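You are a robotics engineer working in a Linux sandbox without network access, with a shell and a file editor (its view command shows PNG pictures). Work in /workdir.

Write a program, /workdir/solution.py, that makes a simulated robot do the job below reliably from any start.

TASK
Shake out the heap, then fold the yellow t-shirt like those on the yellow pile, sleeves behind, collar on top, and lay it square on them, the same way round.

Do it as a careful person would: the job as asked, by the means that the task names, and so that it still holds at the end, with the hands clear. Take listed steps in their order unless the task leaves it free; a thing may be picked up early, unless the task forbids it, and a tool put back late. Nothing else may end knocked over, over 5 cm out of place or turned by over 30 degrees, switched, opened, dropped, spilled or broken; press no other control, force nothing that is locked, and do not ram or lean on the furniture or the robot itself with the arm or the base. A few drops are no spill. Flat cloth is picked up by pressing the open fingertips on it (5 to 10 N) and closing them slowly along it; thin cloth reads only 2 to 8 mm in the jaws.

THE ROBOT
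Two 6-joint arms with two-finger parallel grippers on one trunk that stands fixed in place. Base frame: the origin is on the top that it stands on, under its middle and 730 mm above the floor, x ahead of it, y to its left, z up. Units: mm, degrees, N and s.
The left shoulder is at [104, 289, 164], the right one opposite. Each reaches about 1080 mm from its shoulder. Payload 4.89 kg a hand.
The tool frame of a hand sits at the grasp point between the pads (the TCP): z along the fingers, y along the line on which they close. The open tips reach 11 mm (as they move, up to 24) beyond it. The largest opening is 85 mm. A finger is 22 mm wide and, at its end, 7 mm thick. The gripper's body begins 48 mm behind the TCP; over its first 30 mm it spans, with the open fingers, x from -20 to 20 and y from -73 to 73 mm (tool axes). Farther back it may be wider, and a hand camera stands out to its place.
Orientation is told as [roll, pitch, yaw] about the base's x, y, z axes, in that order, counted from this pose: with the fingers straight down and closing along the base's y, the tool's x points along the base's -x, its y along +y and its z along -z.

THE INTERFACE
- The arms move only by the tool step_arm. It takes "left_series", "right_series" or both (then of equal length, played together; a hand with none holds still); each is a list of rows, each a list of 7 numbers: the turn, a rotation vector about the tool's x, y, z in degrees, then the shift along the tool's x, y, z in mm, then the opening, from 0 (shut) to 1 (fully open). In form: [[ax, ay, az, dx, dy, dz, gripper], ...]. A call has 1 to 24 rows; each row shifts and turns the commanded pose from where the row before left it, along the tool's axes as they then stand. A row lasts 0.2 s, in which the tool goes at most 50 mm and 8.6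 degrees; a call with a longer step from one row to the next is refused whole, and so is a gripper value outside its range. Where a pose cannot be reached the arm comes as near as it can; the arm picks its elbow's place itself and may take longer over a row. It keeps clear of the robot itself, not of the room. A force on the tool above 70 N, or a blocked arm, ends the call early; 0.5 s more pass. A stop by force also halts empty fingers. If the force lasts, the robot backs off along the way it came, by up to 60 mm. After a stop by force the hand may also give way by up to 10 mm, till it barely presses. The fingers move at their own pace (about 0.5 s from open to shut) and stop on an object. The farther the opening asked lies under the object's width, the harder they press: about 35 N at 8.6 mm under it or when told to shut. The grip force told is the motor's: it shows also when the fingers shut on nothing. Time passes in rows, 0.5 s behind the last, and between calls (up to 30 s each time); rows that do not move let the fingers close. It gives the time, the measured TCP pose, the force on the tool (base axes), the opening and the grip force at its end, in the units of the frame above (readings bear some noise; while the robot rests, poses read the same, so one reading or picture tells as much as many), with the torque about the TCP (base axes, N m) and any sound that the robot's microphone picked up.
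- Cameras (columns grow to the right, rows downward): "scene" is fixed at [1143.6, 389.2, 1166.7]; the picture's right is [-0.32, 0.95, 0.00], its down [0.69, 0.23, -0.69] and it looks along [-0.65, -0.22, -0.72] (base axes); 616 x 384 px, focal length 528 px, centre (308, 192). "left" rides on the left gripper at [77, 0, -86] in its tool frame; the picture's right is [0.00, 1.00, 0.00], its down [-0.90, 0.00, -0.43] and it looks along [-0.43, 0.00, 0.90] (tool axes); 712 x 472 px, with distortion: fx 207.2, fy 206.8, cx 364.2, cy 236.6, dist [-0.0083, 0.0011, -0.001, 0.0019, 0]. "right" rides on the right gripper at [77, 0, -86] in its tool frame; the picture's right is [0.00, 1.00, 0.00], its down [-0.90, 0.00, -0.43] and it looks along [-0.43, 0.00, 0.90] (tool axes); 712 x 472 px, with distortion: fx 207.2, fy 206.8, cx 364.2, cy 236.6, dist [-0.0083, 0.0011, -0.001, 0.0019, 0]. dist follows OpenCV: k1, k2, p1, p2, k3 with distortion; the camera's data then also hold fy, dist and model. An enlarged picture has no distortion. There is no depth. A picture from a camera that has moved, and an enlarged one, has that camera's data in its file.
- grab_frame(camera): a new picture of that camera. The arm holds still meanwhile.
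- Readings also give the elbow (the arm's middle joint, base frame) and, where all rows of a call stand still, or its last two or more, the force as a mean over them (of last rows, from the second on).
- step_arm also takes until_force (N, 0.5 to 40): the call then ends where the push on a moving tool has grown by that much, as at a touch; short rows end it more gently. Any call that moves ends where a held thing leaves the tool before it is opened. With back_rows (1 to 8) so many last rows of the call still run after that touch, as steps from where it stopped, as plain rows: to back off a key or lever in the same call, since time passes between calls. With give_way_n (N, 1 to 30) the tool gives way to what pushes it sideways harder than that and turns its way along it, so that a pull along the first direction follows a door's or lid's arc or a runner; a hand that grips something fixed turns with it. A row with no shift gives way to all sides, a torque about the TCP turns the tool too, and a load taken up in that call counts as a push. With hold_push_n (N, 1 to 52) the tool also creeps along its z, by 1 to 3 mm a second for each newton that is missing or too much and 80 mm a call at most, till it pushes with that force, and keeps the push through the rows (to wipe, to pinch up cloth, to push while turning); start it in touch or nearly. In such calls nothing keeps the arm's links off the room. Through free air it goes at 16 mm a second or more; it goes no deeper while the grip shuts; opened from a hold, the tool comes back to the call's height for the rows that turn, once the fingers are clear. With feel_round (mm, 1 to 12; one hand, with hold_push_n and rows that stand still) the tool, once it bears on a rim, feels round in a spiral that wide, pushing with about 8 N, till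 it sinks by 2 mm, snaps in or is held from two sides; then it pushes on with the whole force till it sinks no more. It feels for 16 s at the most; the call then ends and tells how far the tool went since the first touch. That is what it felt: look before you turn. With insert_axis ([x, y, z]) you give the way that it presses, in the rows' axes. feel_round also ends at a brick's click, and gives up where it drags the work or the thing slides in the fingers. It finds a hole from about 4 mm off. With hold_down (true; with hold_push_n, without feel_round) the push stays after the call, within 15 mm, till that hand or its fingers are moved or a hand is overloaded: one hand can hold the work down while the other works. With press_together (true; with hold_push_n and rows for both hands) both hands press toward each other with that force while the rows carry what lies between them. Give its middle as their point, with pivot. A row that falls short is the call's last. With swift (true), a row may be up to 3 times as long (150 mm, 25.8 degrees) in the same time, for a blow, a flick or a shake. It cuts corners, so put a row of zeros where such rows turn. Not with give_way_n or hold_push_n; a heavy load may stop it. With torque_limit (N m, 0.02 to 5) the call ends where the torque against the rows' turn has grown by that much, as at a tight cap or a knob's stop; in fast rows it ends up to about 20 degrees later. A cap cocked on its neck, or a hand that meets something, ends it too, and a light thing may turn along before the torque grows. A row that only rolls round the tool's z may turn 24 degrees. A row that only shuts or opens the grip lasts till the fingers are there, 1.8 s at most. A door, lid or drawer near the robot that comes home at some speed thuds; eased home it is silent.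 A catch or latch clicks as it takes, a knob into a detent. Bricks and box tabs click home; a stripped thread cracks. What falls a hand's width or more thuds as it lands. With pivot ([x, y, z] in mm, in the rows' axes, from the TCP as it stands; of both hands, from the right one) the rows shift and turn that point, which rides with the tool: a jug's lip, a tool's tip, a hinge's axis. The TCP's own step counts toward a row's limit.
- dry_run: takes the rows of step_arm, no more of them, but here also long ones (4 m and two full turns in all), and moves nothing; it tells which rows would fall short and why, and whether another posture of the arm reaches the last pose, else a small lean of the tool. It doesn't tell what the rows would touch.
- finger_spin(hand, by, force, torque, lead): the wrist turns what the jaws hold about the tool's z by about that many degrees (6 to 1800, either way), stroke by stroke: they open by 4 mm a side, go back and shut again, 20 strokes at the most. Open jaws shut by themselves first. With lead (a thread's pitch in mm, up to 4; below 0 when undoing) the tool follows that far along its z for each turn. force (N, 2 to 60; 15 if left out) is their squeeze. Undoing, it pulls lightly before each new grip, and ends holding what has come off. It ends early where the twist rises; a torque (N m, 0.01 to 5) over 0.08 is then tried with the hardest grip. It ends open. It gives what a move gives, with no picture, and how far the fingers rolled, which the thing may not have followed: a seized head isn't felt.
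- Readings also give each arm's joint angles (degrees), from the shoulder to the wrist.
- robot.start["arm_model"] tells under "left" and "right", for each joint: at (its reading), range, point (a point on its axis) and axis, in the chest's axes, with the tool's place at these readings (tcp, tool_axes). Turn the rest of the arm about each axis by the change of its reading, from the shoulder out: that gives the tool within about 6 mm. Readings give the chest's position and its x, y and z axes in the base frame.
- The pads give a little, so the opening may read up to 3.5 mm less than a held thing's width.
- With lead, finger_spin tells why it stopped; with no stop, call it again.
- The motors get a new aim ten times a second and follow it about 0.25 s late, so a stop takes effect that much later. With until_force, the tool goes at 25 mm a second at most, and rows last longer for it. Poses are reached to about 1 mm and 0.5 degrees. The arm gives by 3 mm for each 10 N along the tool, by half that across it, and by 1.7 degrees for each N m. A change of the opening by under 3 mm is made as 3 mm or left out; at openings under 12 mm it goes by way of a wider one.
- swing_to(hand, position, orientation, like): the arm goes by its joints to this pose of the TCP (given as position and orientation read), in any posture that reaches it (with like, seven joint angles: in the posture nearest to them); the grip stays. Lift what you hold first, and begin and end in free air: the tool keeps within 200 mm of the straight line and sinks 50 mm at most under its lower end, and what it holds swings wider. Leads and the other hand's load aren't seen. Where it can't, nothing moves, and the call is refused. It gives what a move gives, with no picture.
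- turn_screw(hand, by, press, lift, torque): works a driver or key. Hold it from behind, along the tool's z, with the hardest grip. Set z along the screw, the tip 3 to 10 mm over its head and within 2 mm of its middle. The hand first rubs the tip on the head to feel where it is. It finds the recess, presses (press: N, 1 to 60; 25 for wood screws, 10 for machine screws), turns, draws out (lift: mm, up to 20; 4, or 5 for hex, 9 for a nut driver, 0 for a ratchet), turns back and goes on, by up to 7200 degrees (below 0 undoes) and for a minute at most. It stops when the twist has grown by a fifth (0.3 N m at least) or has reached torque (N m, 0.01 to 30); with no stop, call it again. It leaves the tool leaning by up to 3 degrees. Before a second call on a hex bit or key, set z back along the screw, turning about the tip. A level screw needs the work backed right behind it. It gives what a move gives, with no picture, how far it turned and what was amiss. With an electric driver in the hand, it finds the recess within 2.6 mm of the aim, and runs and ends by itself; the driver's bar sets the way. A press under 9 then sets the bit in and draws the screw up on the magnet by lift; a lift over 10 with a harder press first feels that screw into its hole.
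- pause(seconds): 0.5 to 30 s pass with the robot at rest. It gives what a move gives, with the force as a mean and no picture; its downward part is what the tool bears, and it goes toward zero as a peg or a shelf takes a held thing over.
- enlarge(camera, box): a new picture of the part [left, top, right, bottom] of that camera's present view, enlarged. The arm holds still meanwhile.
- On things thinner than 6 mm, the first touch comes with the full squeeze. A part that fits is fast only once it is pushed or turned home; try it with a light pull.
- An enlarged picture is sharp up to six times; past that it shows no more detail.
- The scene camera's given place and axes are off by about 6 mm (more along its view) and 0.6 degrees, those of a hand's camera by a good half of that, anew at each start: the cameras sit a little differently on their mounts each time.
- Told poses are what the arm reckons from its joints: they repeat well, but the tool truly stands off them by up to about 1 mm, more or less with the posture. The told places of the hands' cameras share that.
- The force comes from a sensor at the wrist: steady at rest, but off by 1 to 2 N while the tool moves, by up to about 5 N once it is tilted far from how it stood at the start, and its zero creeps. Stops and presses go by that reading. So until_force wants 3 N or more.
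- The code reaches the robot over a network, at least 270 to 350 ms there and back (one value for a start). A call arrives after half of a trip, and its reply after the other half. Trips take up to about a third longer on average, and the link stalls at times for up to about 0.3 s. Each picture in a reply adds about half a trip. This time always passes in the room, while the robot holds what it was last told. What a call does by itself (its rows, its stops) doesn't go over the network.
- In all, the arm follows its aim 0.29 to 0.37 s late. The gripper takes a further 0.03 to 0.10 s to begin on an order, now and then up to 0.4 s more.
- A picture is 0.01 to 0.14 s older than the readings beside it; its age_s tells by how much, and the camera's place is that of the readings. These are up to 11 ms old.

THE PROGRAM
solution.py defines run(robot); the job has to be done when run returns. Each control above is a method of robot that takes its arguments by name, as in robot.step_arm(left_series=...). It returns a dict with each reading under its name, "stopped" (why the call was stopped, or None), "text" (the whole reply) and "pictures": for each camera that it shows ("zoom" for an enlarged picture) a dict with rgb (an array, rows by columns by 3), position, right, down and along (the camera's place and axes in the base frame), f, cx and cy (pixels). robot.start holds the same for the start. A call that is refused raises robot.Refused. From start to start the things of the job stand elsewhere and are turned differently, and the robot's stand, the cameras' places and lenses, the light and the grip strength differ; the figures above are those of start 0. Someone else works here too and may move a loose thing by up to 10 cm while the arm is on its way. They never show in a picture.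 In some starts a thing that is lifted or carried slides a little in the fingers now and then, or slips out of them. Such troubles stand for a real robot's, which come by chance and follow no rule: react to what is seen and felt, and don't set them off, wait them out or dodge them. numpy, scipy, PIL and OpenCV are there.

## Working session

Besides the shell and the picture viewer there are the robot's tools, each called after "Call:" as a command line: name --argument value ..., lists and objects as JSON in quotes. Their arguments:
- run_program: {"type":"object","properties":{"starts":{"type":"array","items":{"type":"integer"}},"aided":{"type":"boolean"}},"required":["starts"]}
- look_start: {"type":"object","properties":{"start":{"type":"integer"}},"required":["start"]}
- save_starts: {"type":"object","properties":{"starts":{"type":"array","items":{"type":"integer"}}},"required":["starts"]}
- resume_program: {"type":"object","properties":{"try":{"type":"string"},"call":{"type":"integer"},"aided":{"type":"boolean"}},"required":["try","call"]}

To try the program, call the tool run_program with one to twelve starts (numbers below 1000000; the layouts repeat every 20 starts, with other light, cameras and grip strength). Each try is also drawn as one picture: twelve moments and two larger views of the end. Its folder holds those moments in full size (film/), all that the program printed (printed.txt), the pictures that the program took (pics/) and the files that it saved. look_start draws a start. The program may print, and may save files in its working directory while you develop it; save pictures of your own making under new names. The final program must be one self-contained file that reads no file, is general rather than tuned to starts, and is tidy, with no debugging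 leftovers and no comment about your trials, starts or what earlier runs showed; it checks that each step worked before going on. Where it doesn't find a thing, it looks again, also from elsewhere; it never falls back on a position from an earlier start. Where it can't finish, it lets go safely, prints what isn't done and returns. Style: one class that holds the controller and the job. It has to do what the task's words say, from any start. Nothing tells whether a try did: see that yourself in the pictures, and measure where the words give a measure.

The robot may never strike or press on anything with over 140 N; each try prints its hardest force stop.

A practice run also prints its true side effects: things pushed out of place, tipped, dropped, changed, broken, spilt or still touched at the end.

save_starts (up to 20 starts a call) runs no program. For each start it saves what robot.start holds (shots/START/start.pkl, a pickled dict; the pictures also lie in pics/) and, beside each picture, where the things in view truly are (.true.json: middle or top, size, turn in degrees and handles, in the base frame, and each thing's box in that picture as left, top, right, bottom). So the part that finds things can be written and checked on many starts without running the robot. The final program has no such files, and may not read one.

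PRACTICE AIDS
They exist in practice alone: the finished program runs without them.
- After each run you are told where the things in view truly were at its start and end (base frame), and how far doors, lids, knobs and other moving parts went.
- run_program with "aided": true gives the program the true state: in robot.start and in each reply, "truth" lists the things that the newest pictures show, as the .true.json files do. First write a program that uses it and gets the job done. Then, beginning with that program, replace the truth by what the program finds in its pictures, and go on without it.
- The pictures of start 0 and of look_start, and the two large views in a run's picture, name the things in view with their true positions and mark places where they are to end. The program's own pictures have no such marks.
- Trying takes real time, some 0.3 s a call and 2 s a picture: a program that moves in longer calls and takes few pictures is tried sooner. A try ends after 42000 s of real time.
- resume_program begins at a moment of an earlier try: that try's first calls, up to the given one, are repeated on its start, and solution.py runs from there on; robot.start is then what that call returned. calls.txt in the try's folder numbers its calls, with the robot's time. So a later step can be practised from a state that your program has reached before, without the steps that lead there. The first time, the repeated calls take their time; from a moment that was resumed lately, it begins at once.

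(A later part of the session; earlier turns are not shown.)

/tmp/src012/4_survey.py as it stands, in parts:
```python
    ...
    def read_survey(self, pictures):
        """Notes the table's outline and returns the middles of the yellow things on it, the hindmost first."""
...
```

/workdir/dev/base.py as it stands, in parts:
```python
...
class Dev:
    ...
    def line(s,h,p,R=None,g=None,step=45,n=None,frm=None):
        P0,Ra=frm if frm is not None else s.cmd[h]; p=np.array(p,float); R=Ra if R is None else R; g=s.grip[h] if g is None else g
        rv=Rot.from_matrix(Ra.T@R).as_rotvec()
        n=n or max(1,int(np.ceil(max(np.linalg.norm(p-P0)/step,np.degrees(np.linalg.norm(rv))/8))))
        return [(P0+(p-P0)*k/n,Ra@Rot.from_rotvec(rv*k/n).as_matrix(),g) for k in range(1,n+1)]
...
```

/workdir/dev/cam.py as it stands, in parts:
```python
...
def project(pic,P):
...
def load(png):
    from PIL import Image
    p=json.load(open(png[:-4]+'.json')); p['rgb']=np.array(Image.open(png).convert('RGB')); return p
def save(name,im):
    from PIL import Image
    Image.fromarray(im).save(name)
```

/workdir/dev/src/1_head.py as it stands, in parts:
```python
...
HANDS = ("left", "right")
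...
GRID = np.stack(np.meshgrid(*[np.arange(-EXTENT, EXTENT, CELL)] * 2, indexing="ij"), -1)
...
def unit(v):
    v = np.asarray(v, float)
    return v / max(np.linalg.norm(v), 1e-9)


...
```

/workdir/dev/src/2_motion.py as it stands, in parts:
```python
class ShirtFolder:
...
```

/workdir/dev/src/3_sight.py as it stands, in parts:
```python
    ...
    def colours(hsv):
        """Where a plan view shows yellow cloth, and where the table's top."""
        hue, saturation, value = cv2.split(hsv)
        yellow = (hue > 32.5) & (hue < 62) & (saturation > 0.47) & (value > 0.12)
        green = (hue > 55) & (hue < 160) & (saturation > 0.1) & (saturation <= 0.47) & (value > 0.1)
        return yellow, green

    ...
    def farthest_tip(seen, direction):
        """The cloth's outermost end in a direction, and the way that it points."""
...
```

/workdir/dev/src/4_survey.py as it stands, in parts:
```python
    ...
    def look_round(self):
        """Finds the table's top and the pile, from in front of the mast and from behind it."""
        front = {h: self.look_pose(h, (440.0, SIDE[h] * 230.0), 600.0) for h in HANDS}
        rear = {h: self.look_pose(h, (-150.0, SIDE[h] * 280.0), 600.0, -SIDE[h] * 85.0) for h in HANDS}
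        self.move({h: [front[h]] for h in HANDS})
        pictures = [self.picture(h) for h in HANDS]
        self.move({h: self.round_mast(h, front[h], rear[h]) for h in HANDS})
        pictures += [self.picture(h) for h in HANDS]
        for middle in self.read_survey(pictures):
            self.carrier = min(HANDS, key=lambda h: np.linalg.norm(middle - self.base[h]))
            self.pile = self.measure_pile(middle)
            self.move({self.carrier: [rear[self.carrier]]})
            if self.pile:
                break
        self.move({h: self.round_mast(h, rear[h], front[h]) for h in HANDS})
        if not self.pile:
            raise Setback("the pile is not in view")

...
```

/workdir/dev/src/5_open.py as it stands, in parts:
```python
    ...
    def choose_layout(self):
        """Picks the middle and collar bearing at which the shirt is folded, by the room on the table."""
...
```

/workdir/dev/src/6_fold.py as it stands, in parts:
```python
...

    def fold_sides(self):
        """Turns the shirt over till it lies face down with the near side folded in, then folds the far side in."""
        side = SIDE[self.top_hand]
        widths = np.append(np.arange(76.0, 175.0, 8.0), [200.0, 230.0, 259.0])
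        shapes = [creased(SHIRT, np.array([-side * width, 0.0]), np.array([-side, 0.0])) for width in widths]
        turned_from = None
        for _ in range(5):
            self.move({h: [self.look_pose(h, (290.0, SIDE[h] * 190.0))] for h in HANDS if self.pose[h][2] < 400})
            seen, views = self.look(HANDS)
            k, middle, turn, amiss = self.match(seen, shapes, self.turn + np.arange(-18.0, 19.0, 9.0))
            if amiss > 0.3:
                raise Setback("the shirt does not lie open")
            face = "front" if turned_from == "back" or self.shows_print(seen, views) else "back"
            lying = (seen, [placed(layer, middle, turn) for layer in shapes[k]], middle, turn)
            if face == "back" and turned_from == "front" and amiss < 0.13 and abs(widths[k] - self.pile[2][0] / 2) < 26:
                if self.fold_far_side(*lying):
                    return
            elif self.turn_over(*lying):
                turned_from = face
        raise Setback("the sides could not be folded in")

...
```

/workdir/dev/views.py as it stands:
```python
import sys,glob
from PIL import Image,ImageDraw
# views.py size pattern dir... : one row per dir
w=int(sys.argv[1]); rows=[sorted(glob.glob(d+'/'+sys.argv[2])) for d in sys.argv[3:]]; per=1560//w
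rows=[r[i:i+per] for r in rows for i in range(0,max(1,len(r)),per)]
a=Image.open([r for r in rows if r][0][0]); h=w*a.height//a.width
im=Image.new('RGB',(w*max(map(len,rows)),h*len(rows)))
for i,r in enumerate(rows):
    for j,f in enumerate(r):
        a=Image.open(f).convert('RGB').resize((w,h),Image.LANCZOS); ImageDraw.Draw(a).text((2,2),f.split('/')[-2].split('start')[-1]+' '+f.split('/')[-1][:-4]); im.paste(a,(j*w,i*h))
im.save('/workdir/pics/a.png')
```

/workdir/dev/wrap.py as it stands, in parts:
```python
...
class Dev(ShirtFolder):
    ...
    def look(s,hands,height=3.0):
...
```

View /workdir/pics/a.png

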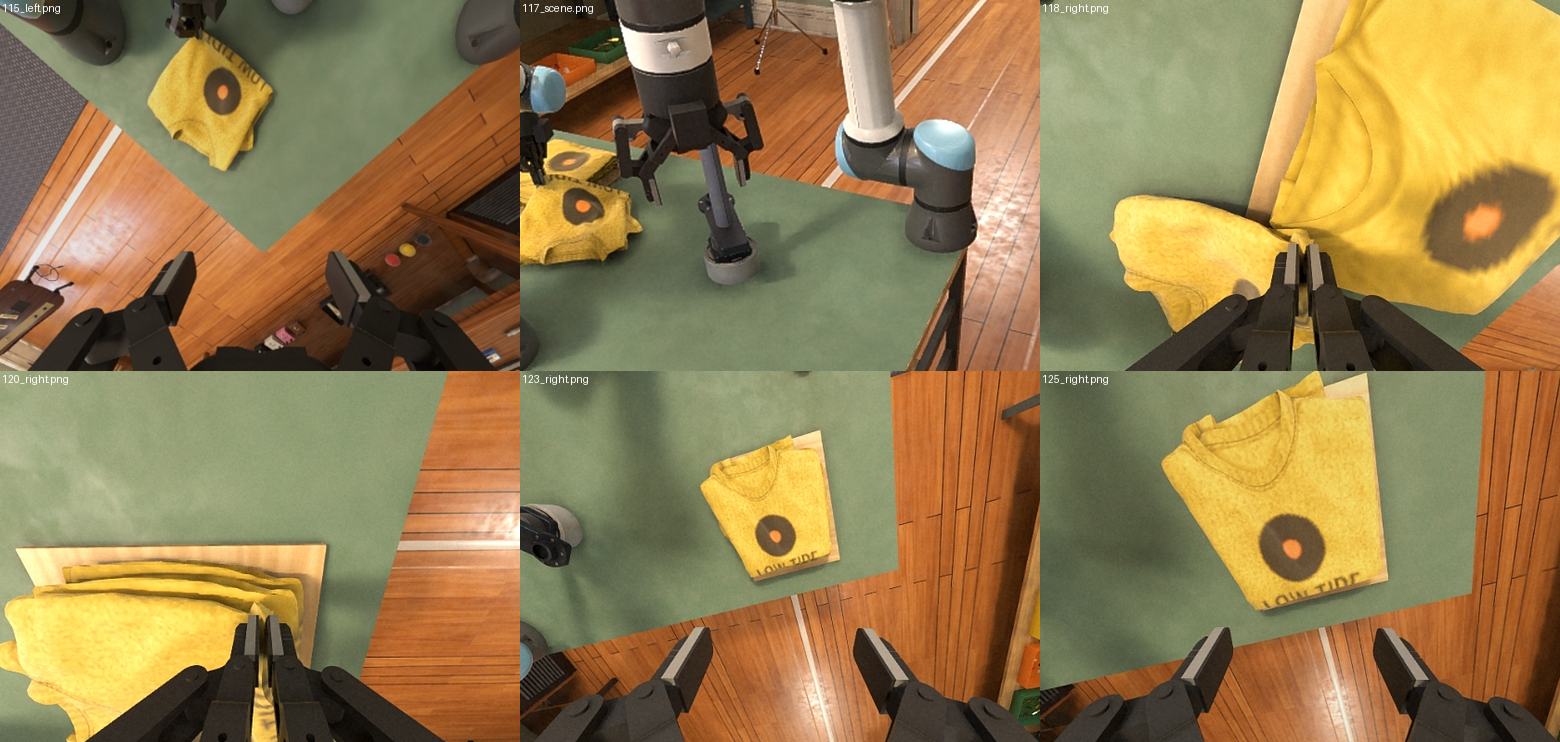

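```bash
cd /workdir; cat dev/cam.py | head -30; cat > dev/pileview.py <<'EOF'
import sys,glob,json,numpy as np,cv2
from PIL import Image
sys.path.insert(0,'/workdir/dev'); from cam import load,project
def pileview(f,c,ang,size,z=66,px=1.4,r=190):
    p=load(f); a=np.radians(ang); up=np.array([np.cos(a),np.sin(a)]); rt=np.array([up[1],-up[0]]); n=int(2*r*px); g=(np.arange(n)-n/2)/px
    P=np.array(c)+g[None,:,None]*rt-g[:,None,None]*up; uv=project(p,np.dstack([P,np.full((n,n),z)]).reshape(-1,3)).reshape(n,n,2).astype(np.float32)
    im=cv2.remap(np.ascontiguousarray(p['rgb']),uv[...,0],uv[...,1],cv2.INTER_CUBIC)
    for m,col in((0,(0,0,255)),(25,(255,0,0))):
        h=(np.array(size)/2+m)*px; cv2.rectangle(im,tuple((n/2-h).astype(int)),tuple((n/2+h).astype(int)),col,1)
    return im
if __name__=='__main__':
    c=eval(sys.argv[1]); Image.fromarray(np.hstack([pileview(f.split(':')[0],c[:2],c[2],c[3:5],float((f+':66').split(':')[1])) for f in sys.argv[2:]])).save('/workdir/pics/a.png')
EOF
python3 dev/pileview.py "(-455,-295,-46,202,228)" runs/014_start4/pics/113_right.png:50 runs/016_start4/pics/123_right.png runs/016_start4/pics/125_right.png; ls runs/014_start4/pics/*right.png | tail -9
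```

```text
import numpy as np, cv2, json, pickle
def project(pic,P):
    P=np.asarray(P,float); d=P-np.asarray(pic['position'])
    z=d@np.asarray(pic['along']); x=d@np.asarray(pic['right'])/z; y=d@np.asarray(pic['down'])/z
    if 'dist' in pic and pic['dist'] is not None:
        k1,k2,p1,p2,k3=pic['dist']; r=x*x+y*y; g=1+k1*r+k2*r*r+k3*r**3
        x,y=x*g+2*p1*x*y+p2*(r+2*x*x), y*g+p1*(r+2*y*y)+2*p2*x*y
    u=pic['f']*x+pic['cx']; v=pic.get('fy',pic['f'])*y+pic['cy']
    u=np.where(z>1,u,-1e4); v=np.where(z>1,v,-1e4)
    return np.stack([u,v],-1)
def top(pic,x0,x1,y0,y1,s,z=0):
    # image: up = +x, left = +y
    xs=np.arange(x1,x0,-s); ys=np.arange(y1,y0,-s)
    X,Y=np.meshgrid(xs,ys,indexing='ij')
    uv=project(pic,np.stack([X,Y,np.full_like(X,z,dtype=float)],-1)).astype(np.float32)
    return cv2.remap(np.asarray(pic['rgb']),uv[...,0],uv[...,1],cv2.INTER_LINEAR)
def grid(im,x0,x1,y0,y1,s,step=200):
    im=im.copy()
    for x in range(int(np.ceil(x0/step))*step,int(x1)+1,step):
        r=int((x1-x)/s); cv2.line(im,(0,r),(im.shape[1],r),(255,255,255) if x==0 else (140,140,140),1); cv2.putText(im,str(x),(2,r-2),0,0.35,(255,255,0))
    for y in range(int(np.ceil(y0/step))*step,int(y1)+1,step):
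        c=int((y1-y)/s); cv2.line(im,(c,0),(c,im.shape[0]),(255,255,255) if y==0 else (140,140,140),1); cv2.putText(im,str(y),(c+2,10),0,0.35,(255,255,0))
    return im
def load(png):
    from PIL import Image
    p=json.load(open(png[:-4]+'.json')); p['rgb']=np.array(Image.open(png).convert('RGB')); return p
def save(name,im):
    from PIL import Image
    Image.fromarray(im).save(name)
runs/014_start4/pics/107_right.png
runs/014_start4/pics/111_right.png
runs/014_start4/pics/113_right.png
runs/014_start4/pics/120_right.png
runs/014_start4/pics/126_right.png
runs/014_start4/pics/129_right.png
runs/014_start4/pics/132_right.png
runs/014_start4/pics/136_right.png
runs/014_start4/pics/138_right.png
```

View /workdir/pics/a.png

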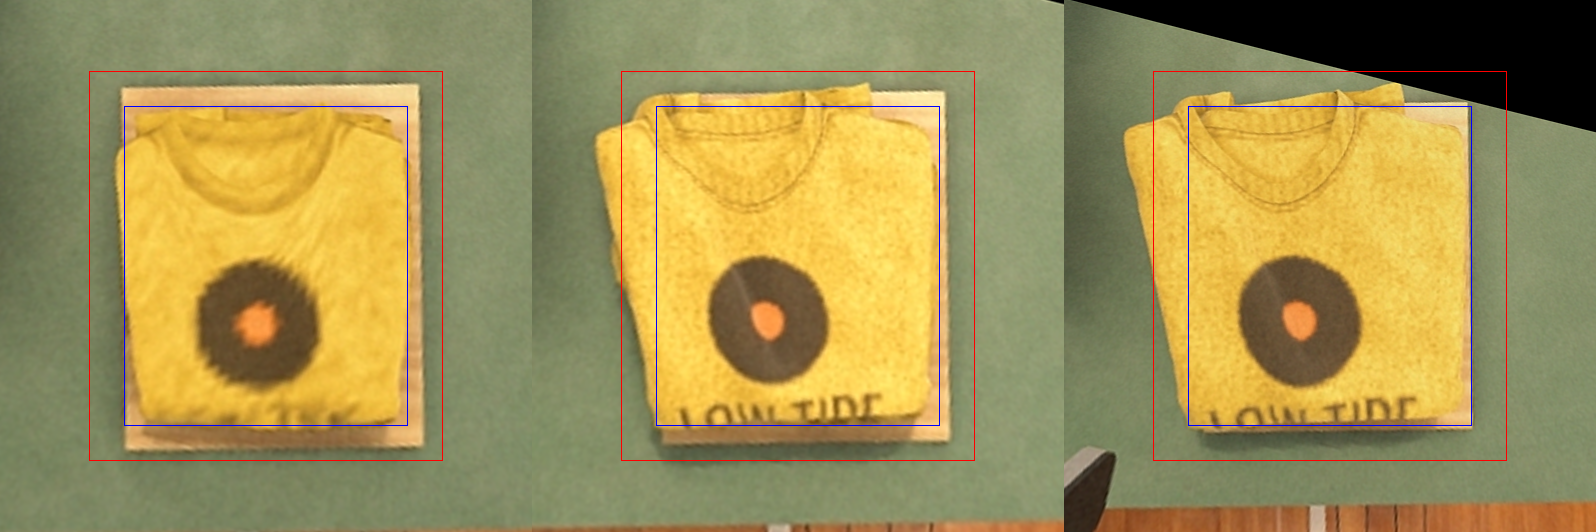

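```bash
cd /workdir; ls runs/016_start4/pics/*.png | tail -9 | tr '\n' ' '; python3 - <<'EOF'
import sys; sys.path.insert(0,'dev')
from pileview import *
import glob
f=sorted(glob.glob('runs/013_start4/pics/*_right.png'))
a=[pileview(f[-1],(186,115),90,(202,228),5),pileview('runs/016_start4/pics/109_right.png',(188,-120),-90,(202,228),18),pileview('runs/016_start4/pics/115_left.png',(205,-188),-36,(202,228),18)]
Image.fromarray(np.hstack(a)).save('pics/a.png')
EOF
```

```text
runs/016_start4/pics/106_left.png runs/016_start4/pics/107_right.png runs/016_start4/pics/115_left.png runs/016_start4/pics/117_scene.png runs/016_start4/pics/118_right.png runs/016_start4/pics/120_right.png runs/016_start4/pics/123_right.png runs/016_start4/pics/125_right.png Traceback (most recent call last):
  File "<stdin>", line 5, in <module>
  File "/workdir/dev/pileview.py", line 5, in pileview
    p=load(f); a=np.radians(ang); up=np.array([np.cos(a),np.sin(a)]); rt=np.array([up[1],-up[0]]); n=int(2*r*px); g=(np.arange(n)-n/2)/px
  File "/workdir/dev/cam.py", line 26, in load
    p=json.load(open(png[:-4]+'.json')); p['rgb']=np.array(Image.open(png).convert('RGB')); return p
                ~~~~^^^^^^^^^^^^^^^^^^
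FileNotFoundError: [Errno 2] No such file or directory: 'runs/016_start4/pics/109_right.json'
```

View /workdir/pics/a.png

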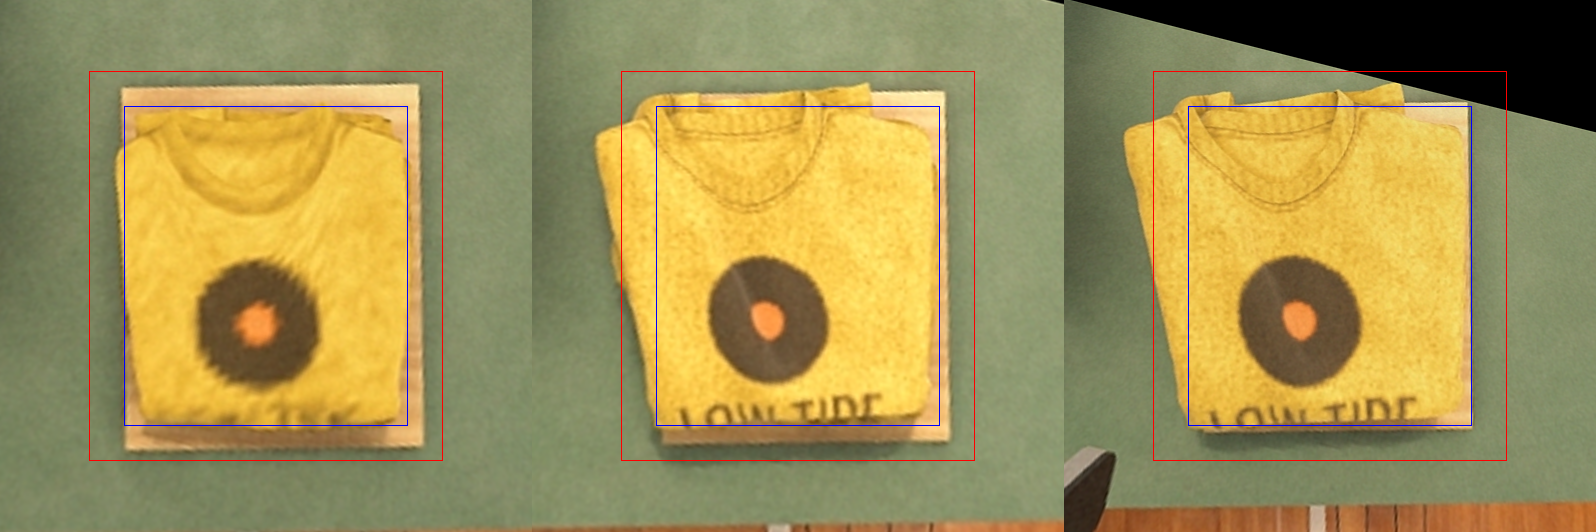

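```bash
cd /workdir; python3 - <<'EOF'
import sys; sys.path.insert(0,'dev')
from pileview import *
import glob
f=sorted(glob.glob('runs/013_start4/pics/*_left.png'))
a=[pileview(f[-1],(186,115),90,(202,228),5),pileview('runs/016_start4/pics/107_right.png',(188,-120),-90,(202,228),18),pileview('runs/016_start4/pics/115_left.png',(205,-188),-36,(202,228),18)]
Image.fromarray(np.hstack(a)).save('pics/a.png')
EOF
```

```text
(no output)
```

View /workdir/pics/a.png

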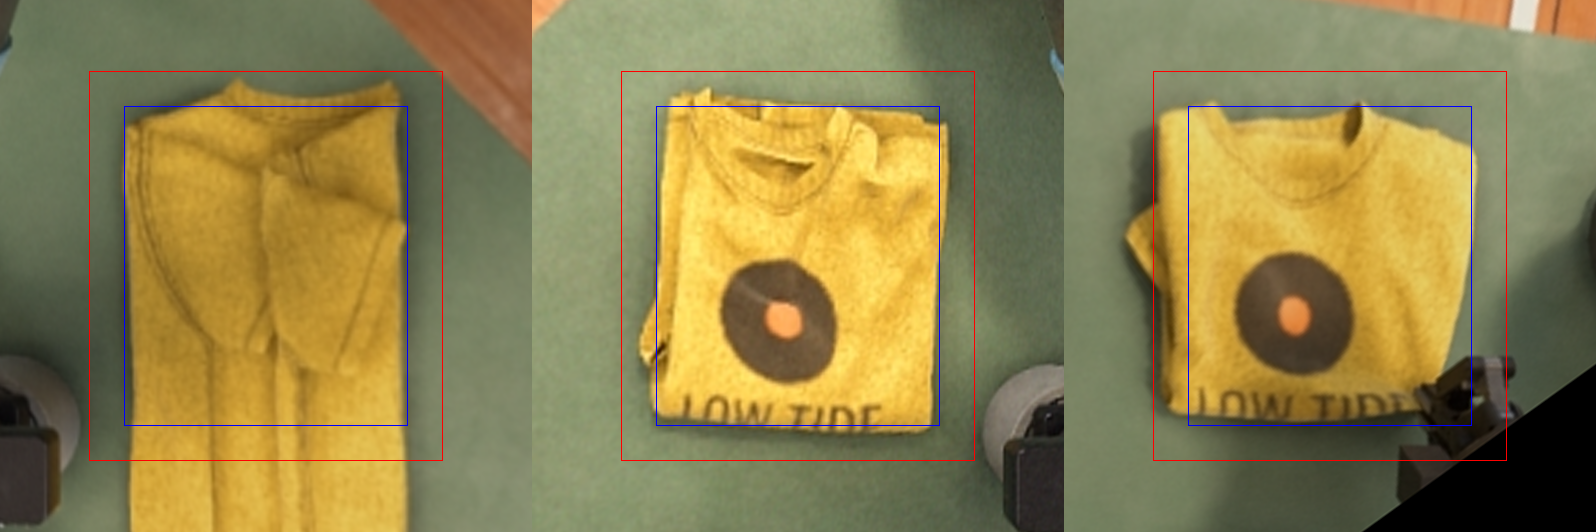

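```bash
cd /workdir/dev; python3 views.py 260 'view*.png' /workdir/runs/013_start{3,6}; cp /workdir/pics/a.png /workdir/pics/b.png; python3 views.py 260 'view0[1-5].png' /workdir/runs/013_start{0,1,2,4}; grep -E "view|PINCH|spread.*SHORT|truth|SETB" /workdir/runs/013_start3/log.txt | cut -c1-175 | sed 's/SHORT.*  l/SHORT l/' | head -60
```

```text
    truth [[318,121,2],[369,181,1],[457,94,1],[294,189,3],[492,176,2]] open 0.17 top 128
    view 1 shake_heap
    truth [[296,-56,6],[223,-85,36],[325,17,1],[280,-26,1],[355,22,9]] open 0.24 top 57
    view 2 pinch_trailing_end
[549|42.3] pinch_trailing_end PINCH  l[296,2,6,-8,0,0] F8 g4.1/33
    truth [[285,41,2],[325,-31,2],[292,325,55],[273,327,83],[335,249,283]] open 0.26 top 287
    view 3 pinch_trailing_end
[842|56.1] pinch_trailing_end PINCH  r[335,10,4,-2,0,0] F7 g4.4/32
    truth [[319,-353,57],[301,-283,266],[299,-123,1],[177,20,6],[329,26,25]] open 0.28 top 292
    view 4 pinch_trailing_end
[1121|70.5] pinch_trailing_end PINCH  l[341,-20,8,-20,0,0] F9 g4.8/32
[1239|76.2] spread  SHORT stopped in row 1 (left hand): the force on the tool changed by as much as was asked; the c l[440,217,396,-20,0,0] F2 g4.4/33 r[439,-219,397,50,0,0] F
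    truth [[309,-199,2],[208,-211,91],[333,83,5],[341,205,5],[111,219,5]] open 0.44 top 114
    view 5 pinch_free_sleeve
    truth [[329,-342,59],[302,-283,270],[300,-117,1],[178,14,5],[299,16,6]] open 0.29 top 295
    view 6 pinch_trailing_end
[1691|97.8] pinch_trailing_end PINCH  l[243,-26,4,1,0,0] F11 g3.2/32
[1824|104.0] spread  SHORT stopped in row 2 (left hand): the force on the tool changed by as much as was asked; the c l[441,224,396,1,0,0] F2 g3.2/33 r[440,-225,400,50,0,0] F3
    truth [[291,-117,2],[207,-218,93],[343,81,3],[120,225,1],[234,217,20]] open 0.37 top 114
    view 7 pinch_free_sleeve
SETBACK the shirt did not open
    truth [[301,-103,2],[296,-125,5],[409,4,1],[245,-43,1],[315,62,2]] open 0.21 top 86
    view 8 shake_heap
    truth [[247,-97,3],[274,-136,1],[389,62,1],[240,63,1],[302,98,2]] open 0.26 top 78
    view 9 pinch_trailing_end
[2462|145.9] pinch_trailing_end PINCH  l[311,86,5,4,0,0] F6 g4.4/33
    truth [[357,-18,2],[326,103,1],[350,228,178],[306,159,1],[300,330,175]] open 0.23 top 291
    view 10 pinch_trailing_end
[2725|159.8] pinch_trailing_end PINCH  r[322,8,4,23,0,0] F8 g4.1/33
    truth [[323,-273,264],[272,-322,17],[347,56,4],[349,-113,1],[304,43,18]] open 0.26 top 284
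    view 11 pinch_trailing_end
[2974|174.1] pinch_trailing_end PINCH  l[249,14,8,13,0,0] F8 g6.0/18
[3052|179.4] spread  SHORT stopped in row 2 (left hand): the force on the tool changed by as much as was asked; the c l[442,240,395,13,0,0] F1 g4.8/33 r[441,-239,396,50,0,0] F
    truth [[225,-225,91],[313,-149,2],[275,243,6],[391,32,1],[221,222,8]] open 0.44 top 108
    view 12 pinch_free_sleeve
    truth [[319,-276,273],[278,-326,21],[326,69,3],[318,-133,2],[312,33,17]] open 0.27 top 287
    view 13 pinch_trailing_end
[3332|199.8] pinch_trailing_end PINCH  l[280,23,7,4,0,0] F8 g3.6/33
[3423|205.1] spread  SHORT stopped in row 2 (left hand): the force on the tool changed by as much as was asked; the c l[439,242,397,4,0,0] F3 g3.2/33 r[440,-242,401,50,0,0] F1
    truth [[225,-230,90],[319,-115,2],[226,255,3],[338,69,1],[212,223,14]] open 0.37 top 106
    view 14 pinch_free_sleeve
SETBACK the shirt did not open
```

View /workdir/pics/b.png

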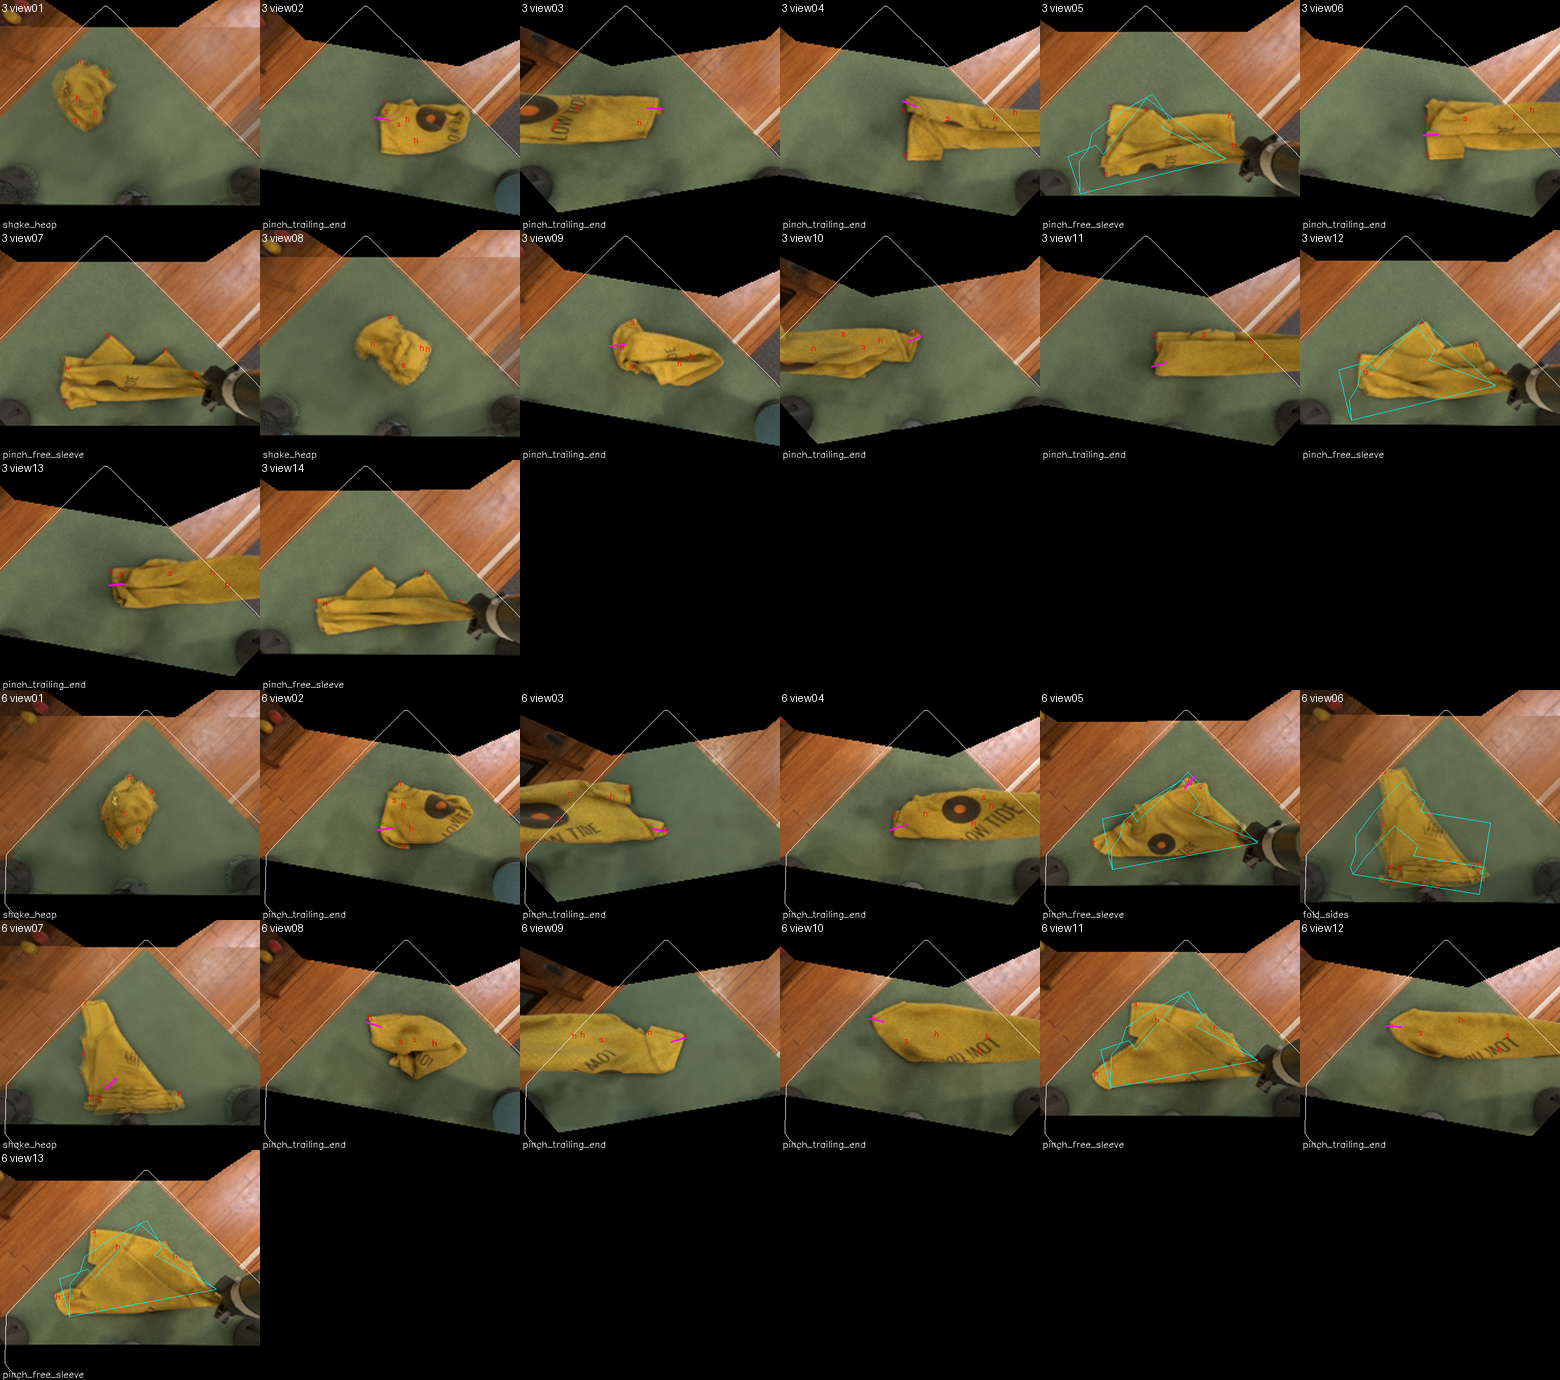

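View /workdir/pics/a.png

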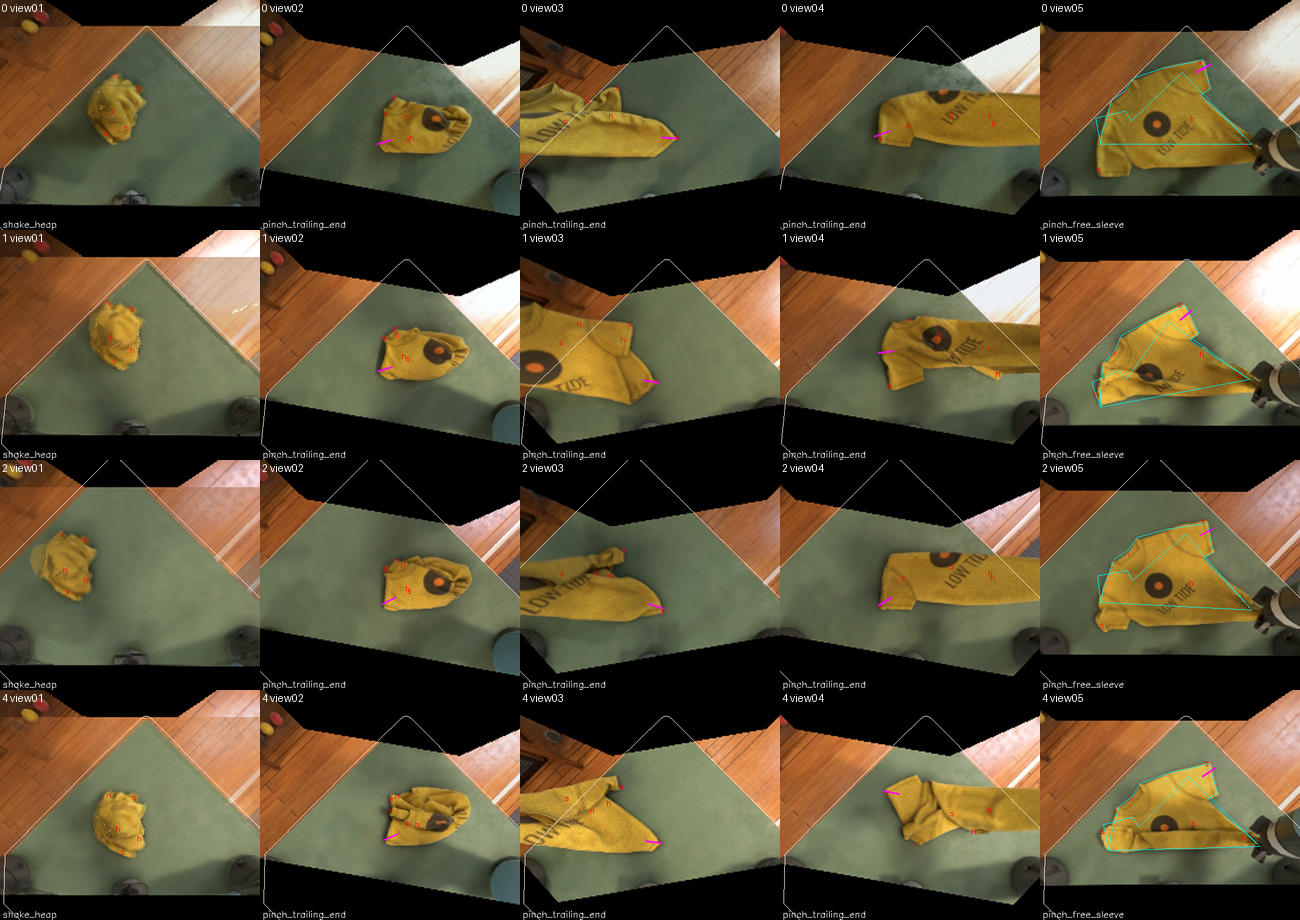

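```bash
cd /workdir; cat > dev/replay.py <<'EOF'
import pickle,numpy as np,glob,types,re,sys,json
sys.path.insert(0,'/workdir/dev')
from cam import load
from PIL import Image
exec(''.join(open(f).read() for f in sorted(glob.glob('/workdir/dev/src/[1-9]*.py'))))
def folder(n=0): return ShirtFolder(types.SimpleNamespace(start=pickle.load(open(f'/workdir/shots/{n%20}/start.pkl','rb'))))
def replay(d,want=None):
    """yields folder, view number, where, seen, views, truth"""
    n=int(d.split('start')[-1]); F=folder(n); pics=[f for f in sorted(glob.glob(d+'/pics/*.png')) if not f.split('/')[-1].startswith('000') and 'scene' not in f]
    log=open(d+'/log.txt').read().splitlines(); F.read_survey([load(f) for f in pics[:4]]); m=re.search(r'pile \((\[.*?\]),(.*?),(\[.*?\])\) (\w+)','\n'.join(log))
    F.pile=(np.array(eval(m[1]),float),float(m[2]),np.array(eval(m[3]),float)); F.carrier=m[4]; F.choose_layout()
    m=re.search(r'layout (\[.*?\]) (\S+)','\n'.join(log)); F.middle,F.turn=np.array(eval(m[1]),float),float(m[2])
    i=4+sum('measure_pile' in l and l[0]=='[' for l in log); T=None
    for l in log:
        if l.startswith('    truth'): T=np.array(eval(l.split()[1]),float)
        if l.startswith('    view'):
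            k,w=l.split()[1:3]; c=1 if w.startswith('pinch_') else 2; fs=pics[i:i+c]; i+=c
            if want and w not in want: continue
            it=iter(fs); F.picture=lambda h: load(next(it)); F.files=fs
            yield (F,int(k),w,*F.look(HANDS[:c],30. if w=='shake_heap' else 3.),T)
def px(P,z=2): P=np.asarray(P,float); return np.round(np.stack([(440-P[...,1])/4*z,(700-P[...,0])/4*z],-1)).astype(np.int32)
def image(F,views,z=2):
    rgb=[cv2.cvtColor(v,cv2.COLOR_HSV2RGB) for v in views]; w=[sum(F.colours(v))*1.+(v[...,2]>0)*0.01 for v in views]
    im=(sum(r*k[...,None] for r,k in zip(rgb,w))/(sum(w)[...,None]+1e-6)*255).clip(0,255).astype(np.uint8)
    return cv2.resize(im[400:205:-1,335:115:-1],None,fx=z,fy=z,interpolation=cv2.INTER_CUBIC)
def sheet(ims,c,w=None):
    w=w or 1560//c; h=w*ims[0].shape[0]//ims[0].shape[1]; S=Image.new('RGB',(w*c,h*-(-len(ims)//c)))
    for i,a in enumerate(ims): S.paste(Image.fromarray(a).resize((w,h),Image.LANCZOS),(i%c*w,i//c*h))
    S.save('/workdir/pics/a.png')
EOF
cat > /tmp/t.py <<'EOF'
exec(open('/workdir/dev/replay.py').read())
def tip2(seen,direction,gain):
    cloth=GRID[seen>0]; rim=GRID[(seen>0)&(cv2.erode(np.uint8(seen>0),np.ones((3,3),np.uint8))==0)]
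    rim=rim[rim@direction>(rim@direction).max()-60]
    out=np.array([p-cloth[np.linalg.norm(cloth-p,axis=1)<55].mean(0) for p in rim]); k=np.argmax(rim@direction+gain*np.linalg.norm(out,axis=1))
    return rim[k],unit(out[k])
ims=[]
for d in sorted(glob.glob('/workdir/runs/01[23]_start*')):
    for F,k,w,seen,views,T in replay(d,['pinch_trailing_end','fold_sides']):
        if w=='fold_sides':
            inside=cv2.erode(np.uint8(seen>0),np.ones((7,7),np.uint8))>0; r=[]
            for hsv in views:
                y,g=F.colours(hsv); v=hsv[...,2]/np.median(hsv[...,2][y&inside]); s=hsv[...,1]/np.median(hsv[...,1][y&inside])
                r.append([int((inside&(v>.05)&(v<a)&(s<b)).sum()*16) for a,b in((.6,9),(.6,.8),(.75,.85),(.8,.9))])
            print(d[-10:],k,r); continue
        dr=np.array([0,1. if 'left' in F.files[0] else -1.]); im=image(F,views); o=[]
        for t,c in((F.farthest_tip(seen,dr),(255,0,255)),(tip2(seen,dr,3),(0,255,255)),(tip2(seen,dr,6),(255,255,255))):
            cv2.line(im,tuple(px(t[0]+10*t[1])),tuple(px(t[0]-40*t[1])),c,2)
        for i,p in enumerate(T): cv2.putText(im,'hhssn'[i],tuple(px(p[:2])+[-3,4]),0,0.55,(255,0,0),2)
        c=px(F.farthest_tip(seen,dr)[0]); a=im[140:340,max(0,c[0]-100):max(0,c[0]-100)+200].copy(); cv2.putText(a,f'{d[-9:-7]}.{d[-1]} {k}',(2,12),0,0.45,(255,255,255)); ims.append(a)
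sheet(ims,10)
EOF
python3 /tmp/t.py
```

```text
012_start0 6 [[528, 0, 0, 48], [224, 0, 0, 0]]
012_start0 7 [[6336, 4064, 4416, 5312], [7200, 4592, 5024, 5584]]
012_start0 8 [[944, 0, 0, 16], [704, 0, 0, 16]]
012_start1 6 [[1056, 0, 0, 16], [976, 0, 0, 0]]
012_start1 7 [[6608, 4048, 4304, 4688], [6448, 3552, 3920, 4480]]
012_start1 8 [[2192, 0, 0, 32], [256, 0, 0, 0]]
012_start2 6 [[4592, 0, 64, 256], [2256, 0, 144, 400]]
012_start2 7 [[4160, 1552, 1776, 2144], [3264, 1680, 1920, 2464]]
012_start2 8 [[4048, 0, 0, 0], [592, 0, 0, 0]]
012_start4 6 [[784, 0, 0, 0], [768, 0, 0, 32]]
012_start4 7 [[5712, 3184, 3504, 3840], [6528, 3776, 4048, 4352]]
012_start4 8 [[1616, 0, 0, 0], [560, 0, 0, 0]]
013_start0 6 [[576, 0, 0, 0], [128, 0, 0, 0]]
013_start0 7 [[1296, 0, 0, 0], [432, 0, 0, 32]]
013_start0 8 [[160, 0, 0, 0], [0, 0, 0, 96]]
013_start1 6 [[1616, 0, 0, 32], [1040, 0, 0, 0]]
013_start1 7 [[1792, 0, 0, 0], [288, 0, 0, 0]]
013_start1 8 [[112, 0, 0, 0], [0, 0, 0, 0]]
013_start2 6 [[1104, 0, 16, 96], [944, 0, 0, 16]]
013_start2 7 [[2480, 0, 0, 0], [208, 0, 0, 16]]
013_start2 8 [[192, 0, 0, 0], [32, 0, 0, 0]]
013_start4 6 [[496, 0, 0, 0], [800, 0, 0, 0]]
013_start4 7 [[560, 0, 0, 0], [464, 0, 0, 0]]
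013_start4 8 [[32, 0, 0, 0], [96, 0, 0, 0]]
013_start6 6 [[1120, 192, 240, 352], [448, 0, 0, 80]]
```

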